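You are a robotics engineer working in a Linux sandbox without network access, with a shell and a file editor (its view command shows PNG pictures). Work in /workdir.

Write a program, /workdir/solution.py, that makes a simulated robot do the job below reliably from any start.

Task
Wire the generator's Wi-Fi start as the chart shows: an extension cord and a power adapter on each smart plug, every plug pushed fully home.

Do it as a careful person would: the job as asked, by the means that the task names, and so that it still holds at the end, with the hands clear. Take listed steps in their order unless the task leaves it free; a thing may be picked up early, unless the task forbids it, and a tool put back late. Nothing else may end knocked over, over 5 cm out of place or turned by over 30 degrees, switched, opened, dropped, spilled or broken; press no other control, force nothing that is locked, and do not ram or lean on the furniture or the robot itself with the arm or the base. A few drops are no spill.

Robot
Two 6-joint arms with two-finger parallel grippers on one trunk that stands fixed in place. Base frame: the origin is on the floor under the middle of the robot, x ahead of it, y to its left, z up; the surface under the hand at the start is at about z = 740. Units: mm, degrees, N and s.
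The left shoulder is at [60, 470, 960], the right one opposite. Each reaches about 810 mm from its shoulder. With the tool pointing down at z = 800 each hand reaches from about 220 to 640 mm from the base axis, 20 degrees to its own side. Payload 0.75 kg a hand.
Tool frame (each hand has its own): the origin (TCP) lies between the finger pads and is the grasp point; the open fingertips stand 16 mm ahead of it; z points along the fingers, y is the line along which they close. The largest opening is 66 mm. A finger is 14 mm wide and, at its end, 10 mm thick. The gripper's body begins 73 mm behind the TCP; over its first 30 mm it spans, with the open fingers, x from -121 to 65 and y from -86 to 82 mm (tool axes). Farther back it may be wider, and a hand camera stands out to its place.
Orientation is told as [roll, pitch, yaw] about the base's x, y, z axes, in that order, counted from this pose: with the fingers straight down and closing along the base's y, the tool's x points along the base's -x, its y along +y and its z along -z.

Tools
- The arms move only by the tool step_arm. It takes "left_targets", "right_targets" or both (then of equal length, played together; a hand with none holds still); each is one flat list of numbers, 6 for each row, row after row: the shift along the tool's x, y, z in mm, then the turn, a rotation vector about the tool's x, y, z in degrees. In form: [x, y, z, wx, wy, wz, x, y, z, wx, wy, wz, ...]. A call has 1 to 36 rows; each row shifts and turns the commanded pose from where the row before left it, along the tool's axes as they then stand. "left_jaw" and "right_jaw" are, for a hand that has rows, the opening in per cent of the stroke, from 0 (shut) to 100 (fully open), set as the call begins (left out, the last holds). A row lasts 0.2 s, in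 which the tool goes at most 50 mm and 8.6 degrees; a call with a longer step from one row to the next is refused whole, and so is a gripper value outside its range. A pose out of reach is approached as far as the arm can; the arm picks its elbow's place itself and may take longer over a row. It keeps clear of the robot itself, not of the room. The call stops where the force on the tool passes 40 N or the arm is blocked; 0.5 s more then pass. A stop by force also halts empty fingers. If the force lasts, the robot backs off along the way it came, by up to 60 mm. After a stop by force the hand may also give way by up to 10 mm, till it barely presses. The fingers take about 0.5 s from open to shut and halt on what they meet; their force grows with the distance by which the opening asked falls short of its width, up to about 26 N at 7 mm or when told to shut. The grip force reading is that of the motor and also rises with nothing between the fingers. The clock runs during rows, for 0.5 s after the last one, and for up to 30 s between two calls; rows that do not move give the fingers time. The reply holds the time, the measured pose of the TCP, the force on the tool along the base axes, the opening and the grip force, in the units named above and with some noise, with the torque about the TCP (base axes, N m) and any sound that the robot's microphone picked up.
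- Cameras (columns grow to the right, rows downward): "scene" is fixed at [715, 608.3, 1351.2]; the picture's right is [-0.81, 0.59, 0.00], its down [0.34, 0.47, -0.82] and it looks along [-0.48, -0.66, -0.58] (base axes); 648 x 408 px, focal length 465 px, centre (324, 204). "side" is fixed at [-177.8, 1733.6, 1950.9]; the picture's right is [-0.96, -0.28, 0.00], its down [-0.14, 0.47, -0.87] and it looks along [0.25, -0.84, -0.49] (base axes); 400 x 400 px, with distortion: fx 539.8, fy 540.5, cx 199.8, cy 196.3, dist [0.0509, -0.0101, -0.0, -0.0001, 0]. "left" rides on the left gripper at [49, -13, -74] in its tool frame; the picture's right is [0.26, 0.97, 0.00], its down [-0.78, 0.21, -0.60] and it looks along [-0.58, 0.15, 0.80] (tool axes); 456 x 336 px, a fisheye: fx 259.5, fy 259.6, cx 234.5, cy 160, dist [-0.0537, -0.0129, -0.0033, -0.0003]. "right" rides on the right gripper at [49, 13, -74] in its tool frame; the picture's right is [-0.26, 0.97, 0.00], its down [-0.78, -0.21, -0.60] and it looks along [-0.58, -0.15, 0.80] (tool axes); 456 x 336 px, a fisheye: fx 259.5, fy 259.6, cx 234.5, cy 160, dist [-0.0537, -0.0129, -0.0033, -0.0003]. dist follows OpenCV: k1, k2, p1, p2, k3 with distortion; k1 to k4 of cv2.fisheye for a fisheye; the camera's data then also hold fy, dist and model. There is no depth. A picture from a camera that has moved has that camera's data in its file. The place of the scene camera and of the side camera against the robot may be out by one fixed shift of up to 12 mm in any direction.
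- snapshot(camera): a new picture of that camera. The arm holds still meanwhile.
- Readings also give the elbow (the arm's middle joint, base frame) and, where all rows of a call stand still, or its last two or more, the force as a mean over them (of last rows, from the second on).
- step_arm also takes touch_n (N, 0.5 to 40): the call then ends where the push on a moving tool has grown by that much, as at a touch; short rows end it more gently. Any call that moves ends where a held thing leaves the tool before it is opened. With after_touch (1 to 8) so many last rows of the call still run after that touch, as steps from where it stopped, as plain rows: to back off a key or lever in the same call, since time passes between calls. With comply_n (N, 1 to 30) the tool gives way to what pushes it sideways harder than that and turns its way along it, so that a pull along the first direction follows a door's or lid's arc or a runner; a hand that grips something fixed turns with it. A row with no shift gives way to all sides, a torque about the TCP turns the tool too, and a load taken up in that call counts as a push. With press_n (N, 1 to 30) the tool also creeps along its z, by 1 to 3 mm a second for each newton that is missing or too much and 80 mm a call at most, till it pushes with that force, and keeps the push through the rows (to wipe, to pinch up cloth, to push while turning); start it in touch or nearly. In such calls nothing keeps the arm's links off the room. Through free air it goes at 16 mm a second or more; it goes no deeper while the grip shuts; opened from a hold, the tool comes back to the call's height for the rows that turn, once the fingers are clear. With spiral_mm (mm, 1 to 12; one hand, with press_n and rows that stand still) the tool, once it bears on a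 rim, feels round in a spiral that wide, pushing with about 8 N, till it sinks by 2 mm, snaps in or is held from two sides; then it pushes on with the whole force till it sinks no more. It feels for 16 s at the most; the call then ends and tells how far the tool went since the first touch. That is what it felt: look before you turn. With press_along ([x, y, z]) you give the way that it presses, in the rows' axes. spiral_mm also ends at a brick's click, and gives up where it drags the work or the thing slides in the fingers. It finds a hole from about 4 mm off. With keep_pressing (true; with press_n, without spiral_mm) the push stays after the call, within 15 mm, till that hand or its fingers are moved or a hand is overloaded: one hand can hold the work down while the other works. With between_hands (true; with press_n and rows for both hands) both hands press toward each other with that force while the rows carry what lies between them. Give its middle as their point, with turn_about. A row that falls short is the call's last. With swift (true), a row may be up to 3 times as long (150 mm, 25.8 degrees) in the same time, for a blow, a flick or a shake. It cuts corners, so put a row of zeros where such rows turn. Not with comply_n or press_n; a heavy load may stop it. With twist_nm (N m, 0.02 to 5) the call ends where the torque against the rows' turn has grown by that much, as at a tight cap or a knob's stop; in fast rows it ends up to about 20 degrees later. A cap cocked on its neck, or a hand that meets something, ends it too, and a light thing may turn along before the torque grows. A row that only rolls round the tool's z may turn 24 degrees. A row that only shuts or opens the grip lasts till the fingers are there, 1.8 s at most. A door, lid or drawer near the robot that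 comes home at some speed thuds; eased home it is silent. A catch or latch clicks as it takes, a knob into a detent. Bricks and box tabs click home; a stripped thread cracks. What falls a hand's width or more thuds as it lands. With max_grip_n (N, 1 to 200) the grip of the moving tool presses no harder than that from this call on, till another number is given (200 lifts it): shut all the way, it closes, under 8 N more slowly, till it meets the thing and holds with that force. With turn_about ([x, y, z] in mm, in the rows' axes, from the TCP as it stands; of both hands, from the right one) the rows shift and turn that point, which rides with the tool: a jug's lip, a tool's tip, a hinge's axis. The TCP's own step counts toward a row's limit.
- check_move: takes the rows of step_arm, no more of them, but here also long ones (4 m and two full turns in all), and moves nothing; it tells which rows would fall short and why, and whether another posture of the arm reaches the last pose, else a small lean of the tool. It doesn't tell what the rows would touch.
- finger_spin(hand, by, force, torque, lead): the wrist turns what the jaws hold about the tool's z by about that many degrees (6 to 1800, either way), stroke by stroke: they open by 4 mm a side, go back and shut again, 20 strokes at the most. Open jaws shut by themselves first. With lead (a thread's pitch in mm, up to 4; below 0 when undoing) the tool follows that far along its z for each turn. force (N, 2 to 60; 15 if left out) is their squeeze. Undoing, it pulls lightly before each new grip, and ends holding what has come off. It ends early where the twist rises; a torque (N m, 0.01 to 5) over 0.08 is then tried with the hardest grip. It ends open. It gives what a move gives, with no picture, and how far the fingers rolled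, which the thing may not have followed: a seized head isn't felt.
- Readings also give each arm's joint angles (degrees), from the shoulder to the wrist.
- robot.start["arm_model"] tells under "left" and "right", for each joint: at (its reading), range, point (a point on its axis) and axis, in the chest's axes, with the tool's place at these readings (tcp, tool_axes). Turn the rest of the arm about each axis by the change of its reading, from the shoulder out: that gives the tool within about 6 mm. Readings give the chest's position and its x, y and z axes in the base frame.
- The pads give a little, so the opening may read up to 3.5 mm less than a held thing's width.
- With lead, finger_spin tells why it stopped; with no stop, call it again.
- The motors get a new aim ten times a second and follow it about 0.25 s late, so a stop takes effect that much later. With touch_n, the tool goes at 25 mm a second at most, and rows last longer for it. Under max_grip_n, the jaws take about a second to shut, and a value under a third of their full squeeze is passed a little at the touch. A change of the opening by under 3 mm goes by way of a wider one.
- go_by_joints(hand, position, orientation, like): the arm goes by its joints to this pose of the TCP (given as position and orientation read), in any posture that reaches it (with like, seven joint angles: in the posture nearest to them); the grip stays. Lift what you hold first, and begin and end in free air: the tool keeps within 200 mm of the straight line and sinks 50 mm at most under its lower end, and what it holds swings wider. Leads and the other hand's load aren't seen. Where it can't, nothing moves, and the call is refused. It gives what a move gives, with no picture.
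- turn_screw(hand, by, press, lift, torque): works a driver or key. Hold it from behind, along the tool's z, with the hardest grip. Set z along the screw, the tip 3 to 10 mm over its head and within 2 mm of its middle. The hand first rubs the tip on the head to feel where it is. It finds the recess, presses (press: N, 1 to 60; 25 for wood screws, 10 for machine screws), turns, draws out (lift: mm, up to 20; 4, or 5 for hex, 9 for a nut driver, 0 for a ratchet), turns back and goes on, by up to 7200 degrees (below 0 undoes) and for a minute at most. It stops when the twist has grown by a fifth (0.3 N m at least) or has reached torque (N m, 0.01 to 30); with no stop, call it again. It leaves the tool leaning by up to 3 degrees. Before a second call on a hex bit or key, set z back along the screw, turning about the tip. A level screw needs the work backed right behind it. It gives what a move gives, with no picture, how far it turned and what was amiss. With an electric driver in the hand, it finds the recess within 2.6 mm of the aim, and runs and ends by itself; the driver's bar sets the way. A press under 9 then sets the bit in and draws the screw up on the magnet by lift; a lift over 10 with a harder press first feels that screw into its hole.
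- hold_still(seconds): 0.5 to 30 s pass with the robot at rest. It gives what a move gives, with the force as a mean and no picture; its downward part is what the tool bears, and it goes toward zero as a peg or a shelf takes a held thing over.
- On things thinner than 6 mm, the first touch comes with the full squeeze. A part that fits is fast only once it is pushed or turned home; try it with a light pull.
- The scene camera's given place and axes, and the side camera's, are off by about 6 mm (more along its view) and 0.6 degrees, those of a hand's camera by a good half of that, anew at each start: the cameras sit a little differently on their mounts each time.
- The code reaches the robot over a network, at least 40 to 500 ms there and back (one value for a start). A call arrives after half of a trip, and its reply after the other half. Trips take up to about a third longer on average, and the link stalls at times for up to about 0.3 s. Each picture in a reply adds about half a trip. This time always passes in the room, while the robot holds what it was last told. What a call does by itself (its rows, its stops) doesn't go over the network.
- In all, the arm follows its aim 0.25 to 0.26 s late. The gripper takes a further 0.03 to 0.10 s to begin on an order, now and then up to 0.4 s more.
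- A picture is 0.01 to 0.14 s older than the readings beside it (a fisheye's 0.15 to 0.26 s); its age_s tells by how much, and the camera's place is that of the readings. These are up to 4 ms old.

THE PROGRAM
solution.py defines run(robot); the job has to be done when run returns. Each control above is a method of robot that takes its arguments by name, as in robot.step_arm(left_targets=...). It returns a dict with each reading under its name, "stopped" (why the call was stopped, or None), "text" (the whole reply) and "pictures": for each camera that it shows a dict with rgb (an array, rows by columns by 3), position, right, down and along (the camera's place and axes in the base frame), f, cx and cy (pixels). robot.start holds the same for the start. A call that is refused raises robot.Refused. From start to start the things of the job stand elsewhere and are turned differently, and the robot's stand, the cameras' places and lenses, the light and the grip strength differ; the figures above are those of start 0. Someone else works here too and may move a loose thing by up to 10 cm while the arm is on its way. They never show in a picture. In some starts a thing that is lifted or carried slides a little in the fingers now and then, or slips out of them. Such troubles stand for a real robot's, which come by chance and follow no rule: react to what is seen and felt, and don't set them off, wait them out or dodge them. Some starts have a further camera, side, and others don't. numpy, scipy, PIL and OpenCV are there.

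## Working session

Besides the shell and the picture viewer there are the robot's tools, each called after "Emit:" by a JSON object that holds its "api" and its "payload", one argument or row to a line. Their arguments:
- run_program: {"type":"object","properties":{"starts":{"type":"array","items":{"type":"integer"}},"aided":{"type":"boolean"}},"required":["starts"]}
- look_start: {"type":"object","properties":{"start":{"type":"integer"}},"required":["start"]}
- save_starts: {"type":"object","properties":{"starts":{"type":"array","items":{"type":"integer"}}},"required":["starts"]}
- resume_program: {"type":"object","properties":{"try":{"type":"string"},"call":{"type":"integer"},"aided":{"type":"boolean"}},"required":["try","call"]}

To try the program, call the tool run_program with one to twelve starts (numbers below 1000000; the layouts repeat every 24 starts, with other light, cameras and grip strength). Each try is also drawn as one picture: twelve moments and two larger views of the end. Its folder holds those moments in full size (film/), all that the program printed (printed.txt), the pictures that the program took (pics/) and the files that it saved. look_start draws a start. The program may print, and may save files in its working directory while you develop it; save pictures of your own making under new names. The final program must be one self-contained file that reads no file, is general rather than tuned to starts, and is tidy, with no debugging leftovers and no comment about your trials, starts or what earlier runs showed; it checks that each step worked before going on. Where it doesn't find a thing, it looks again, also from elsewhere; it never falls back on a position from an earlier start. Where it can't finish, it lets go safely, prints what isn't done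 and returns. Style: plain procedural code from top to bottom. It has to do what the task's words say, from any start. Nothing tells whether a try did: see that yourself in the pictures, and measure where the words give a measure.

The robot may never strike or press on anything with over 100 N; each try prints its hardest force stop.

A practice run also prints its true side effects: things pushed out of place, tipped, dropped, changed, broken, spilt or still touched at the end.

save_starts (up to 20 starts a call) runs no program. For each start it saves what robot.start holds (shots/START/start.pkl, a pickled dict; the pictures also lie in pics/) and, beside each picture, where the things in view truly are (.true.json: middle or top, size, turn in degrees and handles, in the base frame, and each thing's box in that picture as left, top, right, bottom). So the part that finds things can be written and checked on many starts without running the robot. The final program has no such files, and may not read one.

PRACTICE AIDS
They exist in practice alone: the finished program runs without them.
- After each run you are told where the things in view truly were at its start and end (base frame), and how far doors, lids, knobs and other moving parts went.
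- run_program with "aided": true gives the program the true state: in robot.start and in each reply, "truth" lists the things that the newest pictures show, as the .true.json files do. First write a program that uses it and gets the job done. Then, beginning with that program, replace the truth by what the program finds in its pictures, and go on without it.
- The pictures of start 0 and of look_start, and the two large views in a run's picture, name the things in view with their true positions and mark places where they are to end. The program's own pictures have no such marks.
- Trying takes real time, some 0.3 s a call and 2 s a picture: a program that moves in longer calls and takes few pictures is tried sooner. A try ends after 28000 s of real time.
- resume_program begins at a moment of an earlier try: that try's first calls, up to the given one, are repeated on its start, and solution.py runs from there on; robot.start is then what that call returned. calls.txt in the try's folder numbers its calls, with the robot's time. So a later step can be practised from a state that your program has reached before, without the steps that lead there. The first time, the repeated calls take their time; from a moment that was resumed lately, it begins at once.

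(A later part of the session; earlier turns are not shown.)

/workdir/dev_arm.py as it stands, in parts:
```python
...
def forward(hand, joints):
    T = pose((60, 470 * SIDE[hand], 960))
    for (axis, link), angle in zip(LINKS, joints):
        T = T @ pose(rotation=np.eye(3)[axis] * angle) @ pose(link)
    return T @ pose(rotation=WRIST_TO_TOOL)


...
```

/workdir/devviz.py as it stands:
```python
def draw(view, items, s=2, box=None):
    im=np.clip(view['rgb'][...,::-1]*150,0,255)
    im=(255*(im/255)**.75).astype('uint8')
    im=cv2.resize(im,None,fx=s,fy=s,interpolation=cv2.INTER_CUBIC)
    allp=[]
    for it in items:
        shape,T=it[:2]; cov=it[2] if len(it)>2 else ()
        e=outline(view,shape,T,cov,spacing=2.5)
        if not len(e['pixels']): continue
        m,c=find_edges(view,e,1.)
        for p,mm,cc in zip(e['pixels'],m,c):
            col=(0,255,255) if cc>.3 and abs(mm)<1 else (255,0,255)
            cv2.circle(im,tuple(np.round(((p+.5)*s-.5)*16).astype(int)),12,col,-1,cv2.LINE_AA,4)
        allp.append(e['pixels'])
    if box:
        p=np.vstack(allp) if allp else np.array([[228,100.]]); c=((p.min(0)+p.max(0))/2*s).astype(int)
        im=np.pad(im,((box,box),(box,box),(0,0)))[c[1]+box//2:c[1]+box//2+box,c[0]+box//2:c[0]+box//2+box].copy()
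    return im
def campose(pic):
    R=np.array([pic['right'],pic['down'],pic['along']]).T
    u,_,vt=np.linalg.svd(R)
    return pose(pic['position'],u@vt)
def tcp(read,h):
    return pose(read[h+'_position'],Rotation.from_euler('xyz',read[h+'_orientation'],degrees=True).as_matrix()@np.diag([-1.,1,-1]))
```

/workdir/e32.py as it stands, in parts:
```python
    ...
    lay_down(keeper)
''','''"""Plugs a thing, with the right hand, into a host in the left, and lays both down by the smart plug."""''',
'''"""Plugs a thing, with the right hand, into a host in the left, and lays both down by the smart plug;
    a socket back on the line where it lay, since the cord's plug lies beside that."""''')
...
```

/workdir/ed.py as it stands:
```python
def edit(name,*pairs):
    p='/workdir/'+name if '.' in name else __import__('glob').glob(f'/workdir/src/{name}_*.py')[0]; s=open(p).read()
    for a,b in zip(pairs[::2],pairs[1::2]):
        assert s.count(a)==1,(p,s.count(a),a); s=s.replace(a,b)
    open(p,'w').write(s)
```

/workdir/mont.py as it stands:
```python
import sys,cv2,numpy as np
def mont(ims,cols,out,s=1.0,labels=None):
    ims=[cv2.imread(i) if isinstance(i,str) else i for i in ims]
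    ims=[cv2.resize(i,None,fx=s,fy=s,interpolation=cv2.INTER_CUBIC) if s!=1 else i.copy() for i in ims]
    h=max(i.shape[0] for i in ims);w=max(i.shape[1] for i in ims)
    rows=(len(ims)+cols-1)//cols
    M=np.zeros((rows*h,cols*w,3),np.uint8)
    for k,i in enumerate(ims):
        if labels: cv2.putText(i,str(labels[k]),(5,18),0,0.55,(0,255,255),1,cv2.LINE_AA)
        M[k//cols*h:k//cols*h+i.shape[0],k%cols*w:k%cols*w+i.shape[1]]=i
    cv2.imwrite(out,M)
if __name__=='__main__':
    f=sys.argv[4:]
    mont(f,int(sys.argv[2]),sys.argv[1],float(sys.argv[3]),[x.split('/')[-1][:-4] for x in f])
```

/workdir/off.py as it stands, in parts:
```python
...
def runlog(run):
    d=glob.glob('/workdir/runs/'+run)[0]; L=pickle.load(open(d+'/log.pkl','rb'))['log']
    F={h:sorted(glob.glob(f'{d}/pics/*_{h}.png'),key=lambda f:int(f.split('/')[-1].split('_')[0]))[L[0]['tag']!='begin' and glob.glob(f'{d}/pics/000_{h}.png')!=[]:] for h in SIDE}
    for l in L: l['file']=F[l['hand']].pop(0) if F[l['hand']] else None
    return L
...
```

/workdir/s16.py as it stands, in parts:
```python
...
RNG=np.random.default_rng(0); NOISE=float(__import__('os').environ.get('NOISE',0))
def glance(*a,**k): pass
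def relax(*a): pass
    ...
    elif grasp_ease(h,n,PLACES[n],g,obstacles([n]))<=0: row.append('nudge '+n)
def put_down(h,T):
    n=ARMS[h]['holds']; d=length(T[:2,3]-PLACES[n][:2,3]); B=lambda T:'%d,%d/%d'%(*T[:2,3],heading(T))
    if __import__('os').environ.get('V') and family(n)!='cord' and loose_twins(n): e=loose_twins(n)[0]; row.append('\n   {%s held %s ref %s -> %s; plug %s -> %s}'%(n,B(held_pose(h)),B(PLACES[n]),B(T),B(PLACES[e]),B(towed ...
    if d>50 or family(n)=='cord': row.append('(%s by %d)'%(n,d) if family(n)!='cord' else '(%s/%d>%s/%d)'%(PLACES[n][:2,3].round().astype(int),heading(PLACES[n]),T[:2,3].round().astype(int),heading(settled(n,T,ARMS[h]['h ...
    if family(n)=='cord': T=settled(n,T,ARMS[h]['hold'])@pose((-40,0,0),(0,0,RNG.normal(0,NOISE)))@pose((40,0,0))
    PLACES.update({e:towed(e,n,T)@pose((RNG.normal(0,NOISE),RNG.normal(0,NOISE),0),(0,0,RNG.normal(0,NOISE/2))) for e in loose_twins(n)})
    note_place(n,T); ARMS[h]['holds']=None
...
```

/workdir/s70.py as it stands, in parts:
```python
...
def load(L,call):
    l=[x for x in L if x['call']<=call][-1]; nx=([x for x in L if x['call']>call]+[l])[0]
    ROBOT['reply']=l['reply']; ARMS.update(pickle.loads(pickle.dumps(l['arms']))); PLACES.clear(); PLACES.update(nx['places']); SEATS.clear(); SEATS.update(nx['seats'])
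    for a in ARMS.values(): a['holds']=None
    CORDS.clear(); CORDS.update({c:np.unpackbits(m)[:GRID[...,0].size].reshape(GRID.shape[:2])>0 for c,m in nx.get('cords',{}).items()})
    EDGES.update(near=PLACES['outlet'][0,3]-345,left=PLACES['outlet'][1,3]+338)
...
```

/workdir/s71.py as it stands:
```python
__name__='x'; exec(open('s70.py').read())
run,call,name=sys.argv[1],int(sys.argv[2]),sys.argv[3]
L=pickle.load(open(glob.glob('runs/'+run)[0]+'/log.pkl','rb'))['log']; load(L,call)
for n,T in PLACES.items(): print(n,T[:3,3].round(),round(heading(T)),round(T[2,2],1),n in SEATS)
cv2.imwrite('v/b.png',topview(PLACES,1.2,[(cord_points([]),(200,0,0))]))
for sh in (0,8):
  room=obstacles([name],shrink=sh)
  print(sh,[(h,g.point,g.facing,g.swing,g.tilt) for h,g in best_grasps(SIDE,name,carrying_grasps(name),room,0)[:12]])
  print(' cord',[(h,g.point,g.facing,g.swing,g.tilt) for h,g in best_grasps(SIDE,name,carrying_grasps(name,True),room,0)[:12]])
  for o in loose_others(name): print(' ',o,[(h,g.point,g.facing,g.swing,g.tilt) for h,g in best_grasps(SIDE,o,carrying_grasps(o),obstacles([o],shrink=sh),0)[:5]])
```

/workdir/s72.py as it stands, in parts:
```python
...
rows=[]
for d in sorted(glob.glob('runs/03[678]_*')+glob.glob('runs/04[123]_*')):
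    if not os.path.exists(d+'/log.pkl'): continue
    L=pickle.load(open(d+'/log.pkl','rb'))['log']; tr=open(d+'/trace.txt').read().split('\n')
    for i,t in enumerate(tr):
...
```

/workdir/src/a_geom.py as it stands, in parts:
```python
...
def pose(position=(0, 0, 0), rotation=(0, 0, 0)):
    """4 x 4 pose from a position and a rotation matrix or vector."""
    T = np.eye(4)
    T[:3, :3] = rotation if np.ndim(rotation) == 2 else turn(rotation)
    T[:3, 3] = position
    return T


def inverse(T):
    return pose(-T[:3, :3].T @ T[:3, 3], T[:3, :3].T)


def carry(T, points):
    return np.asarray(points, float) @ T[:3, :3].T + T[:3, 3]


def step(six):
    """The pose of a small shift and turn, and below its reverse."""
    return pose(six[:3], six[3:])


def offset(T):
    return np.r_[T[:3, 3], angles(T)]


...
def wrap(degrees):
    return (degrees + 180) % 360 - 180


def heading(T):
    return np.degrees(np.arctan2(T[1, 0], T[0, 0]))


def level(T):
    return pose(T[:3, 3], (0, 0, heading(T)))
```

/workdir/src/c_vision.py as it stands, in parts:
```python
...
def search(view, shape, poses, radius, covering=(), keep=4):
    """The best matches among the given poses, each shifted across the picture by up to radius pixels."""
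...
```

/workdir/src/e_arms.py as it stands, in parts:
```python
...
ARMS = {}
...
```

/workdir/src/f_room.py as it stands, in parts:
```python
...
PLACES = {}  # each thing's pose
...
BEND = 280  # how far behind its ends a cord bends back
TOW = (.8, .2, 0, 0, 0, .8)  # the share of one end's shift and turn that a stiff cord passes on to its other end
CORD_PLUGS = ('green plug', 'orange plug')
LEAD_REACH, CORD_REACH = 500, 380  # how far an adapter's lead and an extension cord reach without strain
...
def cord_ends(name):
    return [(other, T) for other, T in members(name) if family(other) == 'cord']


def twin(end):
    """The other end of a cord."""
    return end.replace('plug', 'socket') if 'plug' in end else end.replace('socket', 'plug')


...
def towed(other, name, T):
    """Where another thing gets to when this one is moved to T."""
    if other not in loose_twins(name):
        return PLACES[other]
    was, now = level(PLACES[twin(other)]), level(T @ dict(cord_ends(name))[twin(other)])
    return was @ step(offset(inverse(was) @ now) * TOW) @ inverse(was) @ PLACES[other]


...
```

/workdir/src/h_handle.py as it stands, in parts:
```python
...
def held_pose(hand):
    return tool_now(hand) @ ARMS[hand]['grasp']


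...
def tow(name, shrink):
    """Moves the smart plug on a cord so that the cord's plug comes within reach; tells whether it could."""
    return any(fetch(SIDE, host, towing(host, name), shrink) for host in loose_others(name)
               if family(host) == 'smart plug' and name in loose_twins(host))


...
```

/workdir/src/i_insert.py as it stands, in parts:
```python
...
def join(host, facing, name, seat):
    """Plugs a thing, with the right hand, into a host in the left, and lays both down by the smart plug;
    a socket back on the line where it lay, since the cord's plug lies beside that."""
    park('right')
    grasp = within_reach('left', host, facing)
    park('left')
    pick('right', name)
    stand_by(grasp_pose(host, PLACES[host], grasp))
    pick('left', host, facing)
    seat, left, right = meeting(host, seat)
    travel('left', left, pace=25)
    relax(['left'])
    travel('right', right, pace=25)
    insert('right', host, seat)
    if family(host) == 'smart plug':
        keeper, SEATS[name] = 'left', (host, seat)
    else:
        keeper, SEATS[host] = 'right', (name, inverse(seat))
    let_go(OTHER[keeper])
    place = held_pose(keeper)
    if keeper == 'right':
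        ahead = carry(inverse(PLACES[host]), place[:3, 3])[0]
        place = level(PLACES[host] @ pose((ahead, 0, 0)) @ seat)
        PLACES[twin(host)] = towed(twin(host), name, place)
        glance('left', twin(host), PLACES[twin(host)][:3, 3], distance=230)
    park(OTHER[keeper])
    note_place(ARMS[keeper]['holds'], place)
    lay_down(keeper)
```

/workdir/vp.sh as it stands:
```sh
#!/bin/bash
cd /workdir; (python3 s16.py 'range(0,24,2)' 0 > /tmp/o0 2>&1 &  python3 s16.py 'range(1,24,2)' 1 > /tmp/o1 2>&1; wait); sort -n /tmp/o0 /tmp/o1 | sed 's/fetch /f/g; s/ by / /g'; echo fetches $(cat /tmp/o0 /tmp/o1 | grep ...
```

```bash
cd /workdir; cat > s73.py <<'E'
exec(open('off.py').read())
import re,os
rows=[]
P3=lambda s:(lambda m:np.array([float(m[1]),float(m[2]),float(m[4])]))(re.search(r'\[\s*(-?\d+)\.\s+(-?\d+)\.\s+(-?\d+)\.\s*\]/(-?\d+)',s))
xy=lambda T:np.r_[T[:2,3],heading(T)]
for d in sorted(glob.glob('runs/03[678]_*')+glob.glob('runs/04[1234]_*')):
    if not os.path.exists(d+'/log.pkl'): continue
    L=pickle.load(open(d+'/log.pkl','rb'))['log']; tr=open(d+'/trace.txt').read().split('\n')
    for i,t in enumerate(tr):
        m=re.match(r'\s*(\d+)\s+\d+\s+insert right (green|orange) socket',t)
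        if not m: continue
        c0=int(m[1]); col=m[2]; so,pl=col+' socket',col+' plug'
        j=next((j for j in range(i,len(tr)) if 'put_down' in tr[j] or 'TROUBLE' in tr[j] and 'recover' in tr[j+1]),None)
        if j is None or 'put_down right' not in tr[j]: continue
        c1=int(tr[j].split()[0]); lay=P3(tr[j]); lay[2]=wrap(lay[2]+180)
        before=[l for l in L if l['call']<=c0][-1]['places']
        M=[l for l in L if c0<l['call']<=c1 and l['tag']=='measure' and l['hand']=='left'][-1]
        held=level(forward('left',M['joints']+M['arms']['left']['bias'])@M['arms']['left']['grasp'])
        c2=next((int(u.split()[0]) for u in tr[j+1:] if re.search(r'take \w+ (%s (plug|socket)|%s smart plug)'%(col,'green' if col=='green' else 'red'),u) or col=='green' and 'take left orange plug' in u),9999)
        A=[l for l in L if c1<l['call']<=c2+2]
        if not A: continue
        pred=A[0]['places'][pl]; fin=next((l for l in A if not np.allclose(l['places'][pl],pred) and abs(l['places'][pl][2,3]-750)<8),None)
        if fin is None: continue
        rows.append(dict(run=d[5:],L=int(d.split('start')[1])%24,col=col,s0=xy(before[so]),p0=xy(before[pl]),held=xy(held),lay=lay,pred=xy(pred),fin=xy(fin['places'][pl]),dc=fin['call']-c1))
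pickle.dump(rows,open('/tmp/tow.pkl','wb')); np.set_printoptions(precision=0)
for r in sorted(rows,key=lambda r:(r['col'],r['L'])): print(r['L'],r['run'].replace('_start',' '),r['col'][0],*[str(r[k].round().astype(int)).replace('  ',' ') for k in ('s0','p0','held','lay','pred','fin')],r['dc'])
E
python3 s73.py
```

```text
0 036 48 g [ 265 234 -126] [ 301 191 -135] [ 302 151 -102] [312 13 -72] [ 305 136 -111] [360 33 -76] 29
0 043 168 g [ 250 122 -126] [ 317  86 -116] [ 293 122 -102] [287 58 -88] [331 82 -85] [343 52 -96] 120
0 043 192 g [ 252 125 -130] [ 321  84 -118] [ 289  95 -103] [284 -26 -88] [ 289 -12 -102] [333 -16 -85] 88
2 036 50 g [304 58 -76] [362 73 -76] [339 22 -78] [318  1 -78] [386 29 -80] [389 25 -71] 12
2 038 98 g [306 57 -76] [365 72 -76] [343 28 -78] [324  7 -78] [383 34 -80] [387 32 -72] 29
2 041 122 g [306 58 -76] [364 72 -76] [315 25 -78] [317  6 -78] [374 57 -70] [388 37 -69] 27
2 042 146 g [307 59 -76] [365 73 -76] [315 -3 -78] [322 -3 -93] [398 23 -78] [394 18 -92] 12
3 036 51 g [332 166 -94] [392 163 -93] [330 132 -90] [326 131 -90] [398 147 -83] [398 148 -83] 89
4 036 52 g [ 290 106 -109] [ 347  87 -109] [311 74 -90] [301 10 -60] [350 83 -93] [369 55 -55] 90
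5 036 53 g [315 74 -76] [373 92 -75] [320 71 -78] [301 75 -78] [373 92 -75] [373 93 -74] 90
6 036 54 g [299 78 -78] [358 92 -78] [300 47 -91] [300 44 -91] [374 56 -84] [376 57 -84] 10
7 037 79 g [ 263  27 -119] [ 317  -3 -119] [278 -5 -90] [ 312 -109 -75] [ 317  -3 -119] [353 -93 -64] 108
7 038 103 g [ 264  27 -119] [ 317  -3 -119] [280 -4 -90] [274 -88 -74] [ 317  -3 -119] [339 -57 -71] 12
7 041 127 g [ 264  26 -119] [ 317  -4 -119] [279 -3 -90] [272 -65 -74] [ 317  -4 -119] [331 -43 -69] 13
7 042 151 g [ 263  26 -120] [ 316  -4 -119] [280 -7 -90] [ 274 -150 -75] [ 315 -103 -84] [ 358 -104 -63] 10
8 036 56 g [339 156 -56] [389 189 -55] [354 130 -78] [351 126 -78] [420 151 -70] [420 152 -70] 81
9 036 57 g [287 -34 -98] [346 -43 -97] [313 -67 -90] [ 302 -113 -60] [346 -43 -97] [359 -67 -57] 12
9 037 81 g [287 -34 -98] [346 -44 -98] [311 -63 -90] [ 312 -147 -90] [346 -44 -98] [ 372 -128 -86] 10
9 038 105 g [287 -34 -98] [346 -45 -98] [313 -67 -90] [269 -71 -75] [346 -46 -94] [349 -51 -72] 33
10 038 106 g [ 303 215 -118] [370 198 -97] [ 305 165 -115] [313 76 -71] [350 148 -92] [ 267 142 -140] 172
10 041 130 g [ 304 215 -119] [ 372 192 -100] [343 181 -54] [320 124 -69] [ 372 192 -100] [383 131 -79] 145
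10 042 154 g [ 303 215 -119] [371 194 -99] [ 311 156 -115] [315 78 -70] [340 120 -53] [364 105 -57] 100
11 041 131 g [ 296 -18 -112] [ 351 -47 -114] [ 313 -75 -102] [ 332  82 -102] [ 343 -83 -112] [ 366  28 -119] 29
12 037 60 g [ 270 152 -105] [ 327 138 -104] [290 120 -90] [301 19 -75] [326 127 -93] [360 38 -71] 83
13 037 61 g [ 302 135 -124] [ 352 101 -124] [ 314 107 -102] [304  2 -73] [ 342  85 -119] [354 18 -75] 23
14 037 62 g [332 160 -99] [392 152 -99] [ 329 129 -102] [ 308 131 -103] [395 132 -95] [395 117 -93] 29
14 041 134 g [333 162 -99] [392 152 -99] [ 327 128 -102] [ 308 127 -103] [395 130 -94] [397 119 -91] 80
15 037 63 g [ 338 128 -110] [ 403 108 -109] [ 327  96 -102] [ 326  96 -102] [ 403  83 -104] [ 404  84 -103] 10
15 038 111 g [ 338 128 -110] [ 403 108 -109] [ 326  94 -103] [ 324  91 -103] [ 403  82 -104] [ 403  83 -103] 10
16 042 160 g [301 115 -90] [421 131 -78] [301 84 -90] [ 327 -118 -105] [439 -60 -76] [561 74 -21] 11
16 043 184 g [304 89 -82] [422 116 -78] [308 53 -90] [445 -9 -91] [446 68 -62] [489 -3 -88] 10
16 043 208 g [301 109 -89] [422 130 -78] [302 78 -90] [ 447  16 -105] [466 51 -74] [ 477  16 -110] 11
17 041 137 g [312 18 -78] [372 31 -78] [322 -20 -78] [323 -40 -79] [390 -1 -72] [394 -7 -70] 25
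18 043 186 g [306 106 -97] [366 102 -96] [302 71 -90] [300 55 -90] [372 75 -83] [379 78 -80] 31
19 043 187 g [300 84 -99] [360 74 -99] [295 51 -90] [296 48 -90] [365 68 -83] [364 67 -84] 31
21 038 117 g [320 98 -88] [382 101 -87] [321 62 -90] [322 63 -90] [389 82 -83] [391 80 -81] 27
21 041 141 g [321 99 -88] [382 102 -87] [325 67 -90] [304 69 -90] [389 78 -84] [391 79 -84] 27
21 042 165 g [321 98 -87] [381 102 -87] [321 63 -90] [321 65 -90] [389 83 -82] [389 84 -82] 29
22 043 190 g [313 103 -98] [367 90 -98] [310 70 -90] [310 -29 -90] [369  3 -85] [399 -10 -76] 93
23 038 119 g [419 245 -56] [336 217 -94] [379 127 -90] [399 21 -91] [ 338 141 -120] [ 335  44 -121] 43
23 041 143 g [ 296  45 -103] [ 353  43 -104] [288 15 -90] [287 10 -90] [358 24 -84] [361 20 -82] 12
23 042 167 g [281 64 -89] [347 68 -91] [307 33 -90] [286 29 -89] [363 37 -87] [368 35 -81] 79
0 036 48 o [408 190 -66] [423 294 -46] [395 131 -90] [ 396 126 -105] [423 294 -46] [487 123 -87] 21
0 043 168 o [415  5 -81] [477  5 -86] [421 -28 -78] [395 -52 -64] [475 -22 -72] [466 -58 -75] 12
0 043 192 o [363 -24 -83] [506  8 -74] [366 -86 -79] [383 -69 -63] [496  8 -58] [516 -16 -43] 9
1 036 49 o [375 31 -99] [436 23 -98] [ 370  -4 -102] [ 348  -8 -101] [433 -13 -96] [432 -16 -97] 9
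2 036 50 o [481 195 -94] [ 393 191 -146] [ 423 130 -102] [ 485  87 -102] [ 357 137 -155] [ 383 114 -165] 9
2 038 98 o [446 62 -96] [510 67 -95] [445 28 -90] [465 -15 -90] [521 52 -85] [554 18 -78] 9
2 041 122 o [449 61 -94] [508 67 -94] [444 31 -90] [463 -12 -90] [520 49 -84] [547 22 -78] 10
2 042 146 o [ 442  79 -130] [ 489  40 -129] [ 453  52 -114] [ 397 -127 -68] [437 -73 -80] [526 -35 -49] 14
3 036 51 o [ 430  39 -108] [ 488  21 -107] [ 417  10 -102] [ 414  10 -102] [ 488  21 -107] [492  9 -92] 9
4 036 52 o [ 425  82 -102] [ 484  70 -101] [ 417  51 -102] [434 -9 -87] [487 53 -94] [500  9 -80] 9
5 036 53 o [432 65 -83] [492 74 -82] [435 30 -79] [433 10 -79] [501 64 -70] [511 49 -66] 9
6 036 54 o [431 43 -79] [491 55 -79] [437  8 -78] [437  6 -78] [501 35 -73] [501 35 -73] 9
7 037 79 o [490 -45 -76] [547 -52 -76] [474 -77 -78] [474 -77 -78] [547 -52 -76] [545 -52 -70] 9
7 038 103 o [429 -44 -72] [ 573 -64 -110] [445 -76 -78] [449 -76 -77] [ 573 -64 -110] [500 -41 -78] 9
7 041 127 o [432 -25 -70] [489 -29 -70] [447 -57 -66] [430 -79 -65] [489 -29 -70] [493 -31 -57] 9
7 042 151 o [ 335  31 -116] [446 37 -89] [ 353  1 -102] [405 -20 -72] [432 57 -65] [453 29 -71] 9
8 036 56 o [483 91 -79] [542 103 -79] [457 60 -90] [455 57 -90] [548 92 -71] [549 89 -72] 9
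9 038 105 o [390 54 -62] [443 81 -62] [404 -8 -66] [422 -14 -66] [475 54 -50] [485 43 -51] 10
10 037 58 o [467 160 -50] [518 201 -48] [436 75 -77] [466 75 -92] [563 152 -51] [576 140 -55] 9
10 038 106 o [474 151 -60] [527 186 -62] [434 62 -78] [436 59 -79] [570 117 -58] [569 118 -57] 122
10 041 130 o [467 142 -59] [520 210 -49] [423 87 -79] [451 66 -93] [553 162 -55] [581 128 -61] 9
11 037 83 o [498 79 -42] [547 118 -45] [466 -4 -65] [466 -8 -66] [567 106 -32] [566 106 -33] 9
11 041 131 o [479 116 -82] [527 119 -87] [451 85 -90] [473 64 -90] [533 107 -83] [545 85 -80] 9
11 042 155 o [497 83 -51] [547 117 -50] [458 -5 -66] [523 -67 -82] [616 31 -45] [623 78 -31] 10
12 037 60 o [428 109 -97] [487 102 -96] [ 424  74 -102] [ 444 -11 -117] [489 82 -97] [503 -7 -92] 11
13 037 61 o [459 125 -90] [518 116 -92] [ 459  95 -102] [ 439  88 -103] [514 113 -99] [522 86 -95] 9
14 037 62 o [ 365  22 -117] [ 420  -5 -116] [ 349 -10 -103] [ 309 -28 -102] [ 420  -5 -116] [424 -26 -85] 9
14 041 134 o [ 366  23 -118] [ 421  -4 -116] [ 347  -5 -102] [ 306 -44 -103] [ 421  -4 -116] [428 -38 -86] 10
15 037 63 o [ 313 312 -133] [508 278 -69] [ 324 169 -102] [ 322  66 -102] [519 290 -18] [523 296  3] 9
15 038 111 o [485 114 -87] [565 154 -49] [454 53 -90] [492 51 -89] [576 149 -23] [578 148 -18] 9
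16 037 64 o [ 307  7 -109] [ 363 -17 -110] [296 -24 -91] [318 -84 -90] [368 -28 -91] [380 -59 -83] 9
16 038 112 o [ 306  6 -108] [ 360 -19 -110] [ 327 -55 -102] [ 448 -75 -102] [ 359 -71 -106] [ 382 -138 -111] 10
16 042 160 o [289 -35 -95] [366 -31 -97] [287 -69 -90] [ 308 -271 -91] [ 366 -215 -94] [ 479 -173 -42] 36
16 043 184 o [ 286 -18 -114] [ 358 -36 -110] [ 302 -80 -102] [ 322 -161 -101] [ 346 -124 -100] [ 369 -163 -101] 10
16 043 208 o [ 311  5 -107] [ 362 -18 -110] [ 330 -24 -102] [ 319 -106 -72] [352 -82 -82] [380 -78 -66] 9
17 041 137 o [415 91 -99] [475 82 -99] [411 57 -90] [467 -43 -76] [480 70 -82] [522 -16 -71] 11
18 043 186 o [457 27 -56] [505 63 -55] [444  3 -66] [450  7 -80] [519 31 -76] [506 48 -61] 9
19 043 187 o [437 123 -85] [498 128 -85] [437 92 -90] [450 48 -75] [502 92 -69] [520 80 -68] 9
20 038 116 o [ 468 119 -111] [ 523  97 -115] [ 455  90 -114] [ 454  91 -113] [ 523  97 -115] [ 520  95 -117] 9
20 041 140 o [ 467 119 -111] [ 522  98 -114] [ 455  91 -113] [ 457  92 -113] [ 522  98 -114] [ 521  97 -115] 9
20 042 164 o [ 468 120 -111] [ 522  98 -114] [ 455  90 -114] [427 72 -84] [502 77 -93] [538 83 -68] 11
21 038 117 o [ 447  63 -117] [ 534  19 -111] [ 432  35 -114] [ 451  13 -114] [ 534  19 -111] [ 536  18 -108] 10
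21 041 141 o [423 -30 -92] [ 541  42 -126] [425 -60 -90] [ 429 -61 -105] [554  7 -59] [558 -5 -70] 9
21 042 165 o [ 446  60 -116] [ 534  17 -109] [ 435  31 -113] [446 -7 -83] [526 14 -82] [544 11 -76] 9
22 043 190 o [460 61 -83] [508 65 -89] [464 29 -78] [477 -35 -62] [518  3 -73] [548 17 -51] 10
23 038 119 o [ 309 138 -132] [ 483  83 -101] [ 315 123 -104] [294 141 -89] [ 480  85 -108] [433 148 -82] 40
23 041 143 o [416 91 -88] [483 90 -85] [420 57 -90] [441 -6 -90] [495 70 -85] [530 31 -76] 10
```

```bash
cd /workdir; cat > s74.py <<'E'
exec(open('off.py').read())
rows=pickle.load(open('/tmp/tow.pkl','rb')); M=lambda v:pose((v[0],v[1],0),(0,0,v[2])); V=lambda T:np.r_[T[:2,3],heading(T)]
np.set_printoptions(precision=0)
D=[]
for r in rows:
    s0,p0,lay,fin,pred,held=(M(r[k]) for k in ('s0','p0','lay','fin','pred','held'))
    rigid=lay@inverse(s0)@p0; lag=V(inverse(rigid)@p0); res=V(inverse(rigid)@fin)
    tow=s0@step(offset(inverse(s0)@lay)*TOW)@inverse(s0)@p0
    D.append((r,V(inverse(s0)@p0),lag,res,V(inverse(fin)@pred),V(inverse(fin)@tow),V(inverse(s0)@lay),V(inverse(s0)@held)))
for k,n in ((3,'rigid'),(4,'old'),(5,'tow from original')):
    E=np.array([d[k] for d in D]); print(n,'median abs',np.median(abs(E),0),'p80',np.percentile(abs(E),80,0),'mean',E.mean(0))
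for d in sorted(D,key=lambda d:d[2][1]): print('%2d %s'%(d[0]['L'],d[0]['col'][0]),'rel0',d[1].round(),'move',d[6].round(),'lag',d[2].round(),'res',d[3].round())
pickle.dump(D,open('/tmp/D.pkl','wb'))
E
python3 s74.py | sed 's/\. / /g; s/\.\]/]/g; s/  */ /g'
```

```text
rigid median abs [18 19 9] p80 [31 43 19] mean [-18 11 8]
old median abs [18 4 7] p80 [50 28 25] mean [-23 -11 -8]
tow from original median abs [11 18 11] p80 [42 35 19] mean [-14 -20 -10]
16 o rel0 [ 6 59 -1] move [ 33 160 6] lag [ -40 -158 -6] res [ 72 -109 -8]
16 g rel0 [-19 121 11] move [ 96 144 -16] lag [-116 -156 16] res [ -6 -93 -15]
16 g rel0 [-11 121 4] move [116 126 -9] lag [-124 -137 9] res [ -2 -77 -1]
23 g rel0 [-23 -85 -38] move [ 175 -142 -35] lag [-147 -90 35] res [-12 17 7]
 2 o rel0 [ 10 -87 -52] move [107 11 -8] lag [-38 -87 8] res [ 5 -23 -11]
12 o rel0 [-1 59 1] move [117 31 -20] lag [-121 -70 20] res [-30 -9 24]
21 o rel0 [-75 116 -34] move [ 31 7 -13] lag [-24 -58 13] res [ -7 -11 69]
16 o rel0 [-13 72 3] move [116 90 13] lag [-120 -54 -13] res [ 4 -26 -3]
23 o rel0 [-75 166 30] move [ 8 -14 43] lag [128 -50 -43] res [ 47 -58 -23]
 7 o rel0 [-53 98 26] move [16 85 44] lag [ -7 -42 -44] res [ 2 -43 -25]
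 0 g rel0 [-9 76 10] move [31 67 38] lag [-25 -41 -38] res [ 14 -22 -19]
 0 o rel0 [-90 56 20] move [ 53 -37 -39] lag [-100 -41 39] res [77 7 -2]
16 g rel0 [-16 120 12] move [233 26 -15] lag [-263 -39 15] res [-213 103 72]
 0 g rel0 [13 54 -9] move [150 169 54] lag [-182 -38 -54] res [-17 -5 5]
 7 o rel0 [ 62 131 -38] move [36 9 -5] lag [-32 -34 5] res [ -22 -110 37]
16 o rel0 [-11 77 -2] move [233 40 4] lag [-229 -31 -4] res [-94 89 51]
 7 g rel0 [-0 61 1] move [ 95 109 44] lag [-102 -27 -44] res [ -5 -17 10]
 9 g rel0 [ 2 60 0] move [108 41 8] lag [-104 -25 -8] res [-21 0 4]
17 o rel0 [-0 60 0] move [125 72 23] lag [-119 -22 -23] res [-12 -0 5]
 2 g rel0 [-0 60 0] move [ 64 0 -17] lag [-78 -21 17] res [-24 11 1]
23 o rel0 [ 3 66 2] move [98 21 -2] lag [-101 -20 2] res [-39 24 12]
21 o rel0 [-1 98 6] move [42 27 3] lag [-41 -20 -3] res [-41 -17 -0]
 2 o rel0 [-11 63 0] move [75 26 6] lag [-71 -18 -6] res [-22 26 12]
 0 g rel0 [-13 79 12] move [ 95 121 42] lag [-102 -18 -42] res [ -2 -31 -9]
16 o rel0 [ 5 60 -1] move [83 40 19] lag [-72 -17 -19] res [-30 1 8]
 2 o rel0 [-9 58 -1] move [72 19 4] lag [-69 -14 -4] res [-25 26 12]
10 o rel0 [ 1 66 2] move [ 64 -55 -42] lag [-129 -13 42] res [-68 44 35]
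11 g rel0 [ 7 62 -3] move [-106 -3 10] lag [116 -11 -10] res [ 40 -16 -14]
 8 g rel0 [ 1 60 0] move [ 31 -7 -22] lag [-55 -9 22] res [-12 13 7]
11 o rel0 [ 6 60 1] move [133 -75 -31] lag [-185 -7 31] res [-134 62 50]
 2 g rel0 [-1 61 0] move [53 6 -2] lag [-54 -7 2] res [-11 7 5]
21 o rel0 [-1 98 7] move [60 30 33] lag [-13 -6 -33] res [-4 2 -0]
 4 o rel0 [-1 60 0] move [87 27 15] lag [-76 -6 -15] res [-14 6 7]
23 g rel0 [-4 66 -1] move [35 4 0] lag [-34 -5 -0] res [-1 16 9]
 6 g rel0 [-1 61 0] move [ 34 -6 -13] lag [-48 -4 13] res [-13 15 7]
20 o rel0 [ 1 59 -3] move [29 0 -2] lag [-31 -3 2] res [-31 -4 1]
 9 o rel0 [ 1 60 -0] move [75 -3 -4] lag [-79 -2 4] res [-27 21 15]
 2 g rel0 [-1 60 0] move [59 0 -2] lag [-60 -2 2] res [-8 15 7]
12 g rel0 [-1 59 1] move [120 64 30] lag [-107 -1 -30] res [-2 4 4]
 0 o rel0 [-15 146 9] move [47 15 20] lag [ 2 -1 -20] res [28 -7 11]
21 g rel0 [-1 62 1] move [35 0 -2] lag [-37 -1 2] res [-16 8 8]
21 g rel0 [-1 61 0] move [33 -1 -3] lag [-36 -0 3] res [-18 8 8]
 7 g rel0 [-0 61 1] move [75 51 45] lag [-46 -0 -45] res [-4 2 4]
22 g rel0 [ 6 55 -1] move [131 14 8] lag [-125 0 -8] res [-26 34 15]
 2 g rel0 [-0 60 0] move [53 -2 -2] lag [-55 0 2] res [-16 15 9]
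20 o rel0 [ 1 59 -4] move [31 -4 -2] lag [-34 0 2] res [-31 -1 0]
17 g rel0 [-1 61 0] move [59 -1 -1] lag [-60 1 1] res [-18 15 9]
11 o rel0 [ 4 48 -5] move [ 51 -13 -8] lag [-59 1 8] res [-27 22 15]
 6 o rel0 [-1 61 0] move [38 -1 1] lag [-36 2 -1] res [-14 8 5]
10 o rel0 [-32 80 11] move [ 57 -53 -34] lag [-118 3 34] res [-27 52 22]
18 o rel0 [-2 60 0] move [ 13 -17 -24] lag [-43 4 24] res [-28 2 19]
19 g rel0 [-0 61 1] move [36 1 9] lag [-26 4 -9] res [-19 8 5]
 7 g rel0 [-0 61 0] move [95 65 45] lag [-70 4 -45] res [-12 10 3]
15 g rel0 [-4 67 1] move [34 -1 8] lag [-24 6 -8] res [-1 11 -2]
18 g rel0 [-2 60 0] move [52 0 7] lag [-45 6 -7] res [-21 19 10]
15 g rel0 [-3 67 1] move [40 -1 7] lag [-31 6 -7] res [-7 12 -1]
 3 g rel0 [-1 60 0] move [36 -4 4] lag [-32 6 -4] res [-16 12 7]
19 o rel0 [-0 61 0] move [76 6 10] lag [-65 7 -10] res [-13 15 7]
16 o rel0 [ 6 56 -3] move [103 41 35] lag [-77 8 -35] res [-14 10 9]
13 o rel0 [ 9 59 -2] move [ 37 -20 -13] lag [-55 9 13] res [-27 21 10]
 3 o rel0 [-0 61 1] move [33 -6 6] lag [-26 10 -6] res [-14 16 9]
23 g rel0 [-11 56 -1] move [36 -1 13] lag [-22 10 -13] res [ 0 18 8]
 5 o rel0 [-1 60 0] move [55 -6 4] lag [-50 10 -4] res [-22 23 12]
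10 g rel0 [-13 71 19] move [71 58 50] lag [-29 12 -50] res [ 24 -19 -29]
 5 g rel0 [-3 61 0] move [ -4 -13 -2] lag [ 1 13 2] res [ 0 13 4]
 9 g rel0 [ 1 60 0] move [76 26 38] lag [-39 13 -38] res [-12 13 2]
13 g rel0 [-1 60 0] move [109 76 51] lag [-80 15 -51] res [-0 -8 -3]
14 g rel0 [-1 60 1] move [ 38 -19 -4] lag [-43 16 4] res [-12 28 12]
14 g rel0 [-1 61 0] move [ 33 -19 -4] lag [-38 17 4] res [-5 28 10]
21 g rel0 [-1 61 0] move [ 29 -18 -2] lag [-32 17 2] res [-9 26 6]
22 o rel0 [ 1 48 -6] move [97 4 21] lag [-78 18 -21] res [-18 37 17]
 4 g rel0 [-1 60 -0] move [87 42 49] lag [-43 18 -49] res [-4 21 5]
 7 g rel0 [-0 61 0] move [147 97 45] lag [-130 18 -45] res [-22 32 12]
 1 o rel0 [-2 61 1] move [ 43 -21 -2] lag [-45 20 2] res [-6 23 3]
 9 g rel0 [ 2 61 0] move [ 39 -12 23] lag [ -7 21 -23] res [-1 22 3]
 7 o rel0 [22 52 0] move [ 50 -20 5] lag [-43 22 -5] res [-39 25 8]
 7 o rel0 [20 53 -0] move [ 27 -23 -2] lag [-29 23 2] res [-30 21 8]
 8 o rel0 [-0 60 0] move [ 28 -34 -11] lag [-45 27 11] res [-32 34 18]
15 o rel0 [-36 82 38] move [63 4 -2] lag [-56 34 2] res [-43 41 33]
 0 o rel0 [10 62 -5] move [ 53 -28 17] lag [-28 35 -17] res [26 2 -6]
20 o rel0 [ 1 59 -3] move [ 60 -21 27] lag [-19 38 -27] res [-3 52 19]
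14 o rel0 [-1 61 1] move [ 87 -22 15] lag [-62 43 -15] res [-31 56 16]
14 o rel0 [-1 62 1] move [ 70 -27 15] lag [-44 43 -15] res [-24 51 16]
10 o rel0 [-3 64 -2] move [ 60 -79 -19] lag [-106 46 19] res [-32 77 24]
10 g rel0 [-15 70 20] move [114 77 49] lag [-63 46 -49] res [ 0 -16 -7]
10 g rel0 [-16 67 21] move [118 74 47] lag [-66 54 -47] res [-89 -61 -91]
11 o rel0 [10 62 -3] move [ 35 -86 -24] lag [-95 59 24] res [-77 73 36]
 2 o rel0 [-0 60 0] move [187 96 62] lag [-120 89 -62] res [-36 94 18]
15 o rel0 [-109 165 64] move [173 175 31] lag [-84 112 -31] res [-84 135 41]
```

```bash
cd /workdir; cat > s75.py <<'E'
import pickle,numpy as np
from scipy.optimize import least_squares
np.set_printoptions(precision=2,suppress=True)
D=pickle.load(open('/tmp/D.pkl','rb'))
sg=np.array([[1,np.sign(d[1][1]),np.sign(d[1][1])] for d in D]); lag=np.array([d[2] for d in D])*sg; res=np.array([d[3] for d in D])*sg
def report(n,E): print(n,'median',np.median(abs(E),0),'p80',np.percentile(abs(E),80,0),'p93',np.percentile(abs(E),93,0))
report('old',np.array([d[4] for d in D])); report('tow',np.array([d[5] for d in D]))
for name,X in (('full',np.c_[lag,np.ones(len(D))]),('noconst',lag),('split',np.c_[lag[:,0],np.minimum(lag[:,1],0),np.maximum(lag[:,1],0),lag[:,2],np.ones(len(D))])):
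    A=np.array([least_squares(lambda a:X@a-res[:,k],np.zeros(X.shape[1]),loss='soft_l1',f_scale=5).x for k in range(3)]); print(A); report(name,X@A.T-res)
for name,f in (('diag',lambda l:l*(.25,.8,0)),('simple',lambda l:np.c_[.25*l[:,0],.75*l[:,1]-.2*l[:,0],-.1*l[:,0]+.15*l[:,1]])): report(name,f(lag)-res)
E
python3 s75.py
```

```text
old median [18.22  4.44  6.92] p80 [49.93 28.3  25.17] p93 [87.75 47.19 43.37]
tow median [11.14 18.5  10.96] p80 [41.71 34.78 18.92] p93 [72.94 56.13 35.57]
[[ 0.28 -0.26 -0.43 -3.53]
 [-0.23  0.77  0.36  2.92]
 [-0.12  0.14  0.25  2.71]]
full median [7.78 6.01 4.42] p80 [19.39 19.63 11.45] p93 [40.78 49.31 24.39]
[[ 0.31 -0.26 -0.41]
 [-0.26  0.77  0.35]
 [-0.15  0.15  0.25]]
noconst median [7.91 6.08 5.04] p80 [20.91 19.03 11.37] p93 [40.19 49.11 21.26]
[[ 0.28 -0.25 -0.26 -0.43 -3.47]
 [-0.23  0.77  0.74  0.36  3.19]
 [-0.12  0.14  0.15  0.25  2.63]]
split median [7.73 5.82 4.42] p80 [19.41 19.56 11.41] p93 [40.57 48.82 24.37]
diag median [ 9.58 16.    8.91] p80 [25.88 34.4  18.78] p93 [50.56 54.67 36.82]
simple median [9.58 7.76 4.91] p80 [25.88 21.99 14.09] p93 [50.56 48.13 32.64]
```

```bash
cd /workdir; cat > e34.py <<'E'
from ed import edit
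edit('f','''TOW = (.8, .2, 0, 0, 0, .8)  # the share of one end's shift and turn that a stiff cord passes on to its other end
''','''# When a stiff cord is moved by one end, the end to its left stays behind by these shares of its way along, aside
# and round, from each of the three.
LAG = np.array([(.31, -.26, -.41), (-.26, .77, .35), (-.15, .15, .25)])
''','''    was, now = level(PLACES[twin(other)]), level(T @ dict(cord_ends(name))[twin(other)])
    return was @ step(offset(inverse(was) @ now) * TOW) @ inverse(was) @ PLACES[other]
''','''    lying, now = level(PLACES[other]), level(T @ dict(cord_ends(name))[twin(other)])
    apart = inverse(level(PLACES[twin(other)])) @ lying
    mirror = np.sign((1, apart[1, 3], apart[1, 3]))
    way = offset(inverse(now @ apart) @ lying)
    x, y, yaw = mirror * (LAG @ (mirror * way[[0, 1, 5]]))
    return now @ apart @ pose((x, y, way[2]), (0, 0, yaw)) @ inverse(lying) @ PLACES[other]
''')
edit('i','''    if keeper == 'right':
        ahead = carry(inverse(PLACES[host]), place[:3, 3])[0]
        place = level(PLACES[host] @ pose((ahead, 0, 0)) @ seat)
        PLACES[twin(host)] = towed(twin(host), name, place)
        glance('left', twin(host), PLACES[twin(host)][:3, 3], distance=230)
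''','''    if keeper == 'right' and not glance('left', twin(host), PLACES[twin(host)][:3, 3], distance=230):
        place = PLACES[host] @ seat
''','''lays both down by the smart plug;
    a socket back on the line where it lay, since the cord's plug lies beside that."""''','''lays both down by the smart plug.
    If it is not seen where a cord's plug has got to meanwhile, the place is chosen from how the cord lay before."""''')
edit('s16.py',"def glance(*a,**k): pass","""def glance(h,n,*a,**k):
    if __import__('os').environ.get('G'): PLACES[n]=towed(n,ARMS['right']['holds'],held_pose('right')); return True""")
E
python3 e34.py; export V=1; (python3 s16.py '[10,13,0]' 0 > /tmp/q0 2>&1 &  python3 s16.py '[7,20,16]' 1 > /tmp/q1 2>&1; wait); cat /tmp/q0 /tmp/q1;  export G=1; (python3 s16.py '[10,13,0]' 0 > /tmp/q0 2>&1 &  python3 s16.py '[7,20,16]' 1 > /tmp/q1 2>&1; wait); cat /tmp/q0 /tmp/q1
```

```text
10 13s fetch r STOP barrel #0; (STOP barrel by 134); meet green socket [ 17. -92.  56.]; 
   {greenS held 324,125/126 ref 307,217/68 -> 299,158/98; plug 359,194/-132 -> 350,162/-105}; (greenS by 59); fetch r redS #0; fetch r STOP adapter #0; 
   {redS held 445,90/90 ref 464,153/109 -> 404,93/109; plug 522,178/-71 -> 517,170/-53}; (redS by 84); fetch l redS #
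13 11s fetch r STOP barrel #0; (STOP barrel by 116); 
   {greenS held 309,106/78 ref 298,135/56 -> 304,0/101; plug 347,102/-123 -> 371,24/-75}; (greenS by 136); fetch l redS #0; (redS by 273); (redS by 116); 
   {redS held 444,97/78 ref 451,131/77 -> 462,32/107; plug 511,119/-102 -> 532,67/-67}; (redS by 100)
0 19s fetch r STOP barrel #0; (STOP barrel by 134); fetch r START adapter #0; nudge green socket; 
   {greenS held 289,13/90 ref 262,48/84 -> 277,-11/99; plug 311,44/-98 -> 325,4/-80}; (greenS by 61); fetch r redS #0; fetch r STOP adapter #0; 
   {redS held 423,27/114 ref 405,57/121 -> 389,59/106; plug 461,89/-59 -> 465,92/-66}; fetch l redS #
7 59s fetch r STOP barrel #0; (STOP barrel by 141); fetch r START adapter #0; 
   {greenS held 271,-5/90 ref 259,24/59 -> 325,127/104; plug 310,-4/-120 -> 278,27/-121}; (greenS by 122); fetch r redS #0; (redS by 65); fetch r or socket #0; ([510 -46]/-112>[420 -26]/-101); 
   {redS held 389,-62/78 ref 396,-28/78 -> 362,-29/123; plug 540,-32/-87 -> 468,-23/-75}; fetch r redS #5
20 3s fetch r STOP barrel #0; (STOP barrel by 79); fetch r greenS #0; 
   {greenS held 318,158/78 ref 304,190/62 -> 315,52/92; plug 357,162/-117 -> 382,74/-80}; (greenS by 137); fetch r redS #0; 
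   {redS held 450,92/66 ref 462,125/70 -> 452,27/100; plug 516,103/-114 -> 526,48/-79}; (redS by 98)
16 18s fetch r START barrel #0; (START barrel by 62); fetch r STOP barrel #0; (STOP barrel by 116); fetch l green socket #0; ([315 120]/-87>[295 120]/-89); 
   {greenS held 294,85/90 ref 293,120/90 -> 433,0/90; plug 411,139/-74 -> 508,28/-66}; (greenS by 184); fetch l green plug #5; ([508  28]/-66>[508   8]/-67); fetch l redS #0; (redS by 63); (redS by 200); 
   {redS held 292,-21/90 ref 302,12/72 -> 322,92/72; plug 355,-12/-109 -> 354,51/-121}; (redS by 82); fetch l or plug -40#2; ([354  51]/-121>[400  89]/-114); fetch r redS #; (redS by 256)
10 15s fetch r STOP barrel #0; (STOP barrel by 134); meet green socket [ 17. -92.  56.]; 
   {greenS held 324,125/126 ref 324,125/126 -> 325,65/126; plug 364,142/-82 -> 382,105/-72}; (greenS by 59); fetch r redS #0; fetch r STOP adapter #0; 
   {redS held 445,90/90 ref 445,90/90 -> 465,10/90; plug 548,132/-70 -> 584,87/-57}; (redS by 82)
13 28s fetch r STOP barrel #0; (STOP barrel by 116); 
   {greenS held 309,106/78 ref 309,106/78 -> 309,-13/78; plug 342,86/-109 -> 348,-9/-99}; (greenS by 119); fetch l redS #0; (redS by 121); (redS by 56); 
   {redS held 444,97/78 ref 444,97/78 -> 439,78/93; plug 515,93/-96 -> 509,88/-84}; fetch r greenS #5; 
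   {greenS held 309,-13/78 ref 309,-13/78 -> 304,-112/93; plug 348,-9/-99 -> 368,-70/-72}; (greenS by 99)
0 20s fetch r STOP barrel #0; (STOP barrel by 134); fetch r START adapter #0; nudge green socket; 
   {greenS held 289,13/90 ref 289,13/90 -> 289,-86/90; plug 322,14/-94 -> 344,-57/-80}; (greenS by 100); fetch r redS #0; fetch r STOP adapter #0; 
   {redS held 423,27/114 ref 423,27/114 -> 423,27/114; plug 485,70/-58 -> 485,70/-58}
7 48s fetch r STOP barrel #0; (STOP barrel by 141); fetch r START adapter #0; 
   {greenS held 271,-5/90 ref 271,-5/90 -> 266,-125/105; plug 305,-22/-100 -> 332,-100/-71}; (greenS by 120); fetch r redS #0; (redS by 65); (redS by 82); fetch r or socket #0; ([510 -46]/-112>[400  34]/-105); 
   {redS held 364,-1/78 ref 364,-1/78 -> 424,-21/78; plug 539,-2/-83 -> 563,-33/-87}; (redS by 63); fetch r redS #3; 
   {redS held 424,-21/78 ref 424,-21/78 -> 410,-62/123; plug 563,-33/-87 -> 519,-36/-67}
20 16s fetch r STOP barrel #0; (STOP barrel by 79); fetch r greenS #0; 
   {greenS held 318,158/78 ref 318,158/78 -> 308,79/108; plug 356,142/-107 -> 366,97/-73}; (greenS by 80); fetch r redS #0; 
   {redS held 450,92/66 ref 450,92/66 -> 420,55/96; plug 515,74/-111 -> 498,67/-85}; fetch l redS #
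16 25s fetch r START barrel #0; (START barrel by 62); fetch r STOP barrel #0; (STOP barrel by 116); fetch l green socket #0; ([315 120]/-87>[295 120]/-89); 
   {greenS held 294,85/90 ref 294,85/90 -> 434,25/90; plug 424,119/-68 -> 511,44/-68}; (greenS by 152); fetch l greenS #5; 
   {greenS held 434,25/90 ref 434,25/90 -> 438,24/75; plug 511,44/-68 -> 524,35/-77}; fetch l green plug #5; ([524  35]/-77>[524  55]/-76); fetch r redS #0; (redS by 238); (redS by 63); 
   {redS held 292,-21/90 ref 292,-21/90 -> 307,-101/105; plug 352,-29/-94 -> 374,-78/-73}; (redS by 81); fetch r or plug -6#0; ([375 -79]/-73>[351 -19]/-80); fetch r redS #; (redS by 213)
```

```bash
cd /workdir; python3 - <<'E'
from ed import edit
edit('h',"turns = (0, 15, -15, 30, -30) + ((45, -45) if cord_ends(name) else (60, -60, 90, -90, 135, -135, 180))","turns = (0, 15, -15, 30, -30, 60, -60) + ((45, -45) if cord_ends(name) else (90, -90, 135, -135, 180))")
E
export G=1; time ./vp.sh; for a in "043_start208 620" ; do python3 s71.py $a 'green plug' | tail -8; done
```

```text
0 10s fr STOP barrel #0; (STOP barrel 134); fr START adapter #0; nudge green socket; (greenS 100); fr redS #0; fr STOP adapter #0
1 9s fr STOP barrel #0; (STOP barrel 152); fr redS #0; fr STOP adapter #0; (redS 75); fr redS #; (redS 164)
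2 18s fr redS #0; (redS 111); (redS 141); fr redS #; (redS 89)
3 13s fr redS #0; (redS 171); fr redS #; (redS 82)
4 11s (greenS 56); (greenS 80); fr redS #0; (redS 63); (redS 80)
5 12s fr redS #0; (redS 89); nudge or socket; fr redS #; (redS 63)
6 16s fr redS #0; (redS 60); fl redS #
7 80s fr STOP barrel #0; (STOP barrel 141); fr START adapter #0; (greenS 120); fr redS #0; (redS 65); (redS 82); fr or socket #0; ([510 -46]/-112>[400  34]/-105); (redS 63); fr redS #3
8 6s fr STOP barrel #0; (STOP barrel 126); fl redS #0; (redS 131); (redS 60); fr redS #
9 17s (greenS 65); fr redS #0; (redS 67); fr STOP adapter #0; fl redS #; (redS 60)
10 11s fr STOP barrel #0; (STOP barrel 134); meet green socket [ 17. -92.  56.]; (greenS 59); fr redS #0; fr STOP adapter #0; (redS 82)
11 23s fr STOP barrel #2; (STOP barrel 152); fr greenS #0; (greenS 120); fr redS #0; (redS 67); (redS 80); fl redS #; (redS 64)
12 9s fr STOP barrel #0; (STOP barrel 134); fr START adapter #0; (greenS 80); fr STOP adapter #0; fl redS #
13 42s fr STOP barrel #0; (STOP barrel 116); (greenS 119); fl redS #0; (redS 121); (redS 56); fr greenS #5; (greenS 99)
14 14s (greenS 189); fl redS #8; (redS 58); fl redS #0; (redS 65); fr redS #; (redS 141)
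15 76s fr STOP barrel #0; (STOP barrel 134); fr STOP adapter #0; fl or socket -6#2; ([528 132]/-90>[491 133]/-87); meet or socket [-28. -65.  40.]; fr redS #9; (redS 82); fl or plug -40#0; ([593 113]/-30>[548   8]/-52); fr redS #
16 90s fr START barrel #0; (START barrel 62); fr STOP barrel #0; (STOP barrel 116); fl green socket #0; ([315 120]/-87>[295 120]/-89); (greenS 152); fl greenS #5; fl green plug #5; ([524  35]/-77>[524  55]/-76); fr redS #0; (redS 238); (redS 63); (redS 81); fr or plug -6#0; ([375 -79]/-73>[351 -19]/-80); fr redS #; (redS 213)
17 18s fr STOP barrel #0; (STOP barrel 52); (greenS 107); fl redS #0; (redS 87); (redS 65); (redS 124); fl or plug -40#0; ([491 -59]/-99>[543   5]/-86); fr redS #; (redS 72)
18 4s fr redS #0; (redS 101)
19 2s fr STOP barrel #0; (STOP barrel 134); fr redS #0; (redS 104); (redS 62)
20 5s fr STOP barrel #0; (STOP barrel 79); fr greenS #0; (greenS 80); fr redS #0; fl redS #
21 4s fr redS #0; (redS 139); fl or socket #0; ([494  78]/-121>[487  78]/-94); (redS 62); fl redS #
22 4s fr STOP barrel #0; (greenS 60); fr redS #0; (redS 59)
23 3s fr STOP barrel #0; (STOP barrel 72); (greenS 50); fr redS #0; (redS 84); (redS 101); fr redS #; (redS 63)
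fetches 78 old 77
0 [('left', (-40, 0), 180, 0, -43), ('left', (-40, 0), 180, -12, -35), ('left', (-40, 0), 180, -12, -43)]
 cord [('left', (-70, 0), 180, 0, -24), ('left', (-70, 0), 180, 0, -12), ('left', (-95, 0), 180, 0, -12), ('left', (-95, 0), 180, 0, -24), ('left', (-120, 0), 180, 0, -12), ('left', (-120, 0), 180, 0, 0), ('left', (-95, 0), 180, 0, 0), ('left', (-70, 0), 180, 12, -12), ('left', (-70, 0), 180, 0, 0), ('left', (-70, 0), 0, 12, 24), ('left', (-70, 0), 180, 12, -24), ('left', (-95, 0), 180, 12, -12)]
  green smart plug [('left', (17, 0), 0, 0, -24), ('left', (17, 0), 180, 0, 24), ('left', (17, 0), 0, 0, -35), ('left', (17, 0), 180, 0, 35), ('left', (17, 0), 0, 0, -43)]
  red smart plug []
8 [('left', (-40, 0), 180, 0, -43), ('left', (-40, 0), 180, -12, -35), ('left', (-40, 0), 180, -12, -43)]
 cord [('left', (-70, 0), 180, 0, -24), ('left', (-70, 0), 180, 0, -12), ('left', (-95, 0), 180, 0, -12), ('left', (-95, 0), 180, 0, -24), ('left', (-120, 0), 180, 0, -12), ('left', (-120, 0), 180, 0, 0), ('left', (-95, 0), 180, 0, 0), ('left', (-70, 0), 180, 12, -12), ('left', (-70, 0), 180, 0, 0), ('left', (-95, 0), 180, 12, -12), ('left', (-70, 0), 0, 12, 24), ('left', (-70, 0), 180, 12, -24)]
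  green smart plug [('left', (17, 0), 0, 0, -24), ('left', (17, 0), 180, 0, 24), ('left', (17, 0), 0, 0, -35), ('left', (17, 0), 180, 0, 35), ('left', (17, 0), 0, 0, -43)]
  red smart plug []
real	5m0.885s
user	8m59.519s
sys	0m0.298s
```

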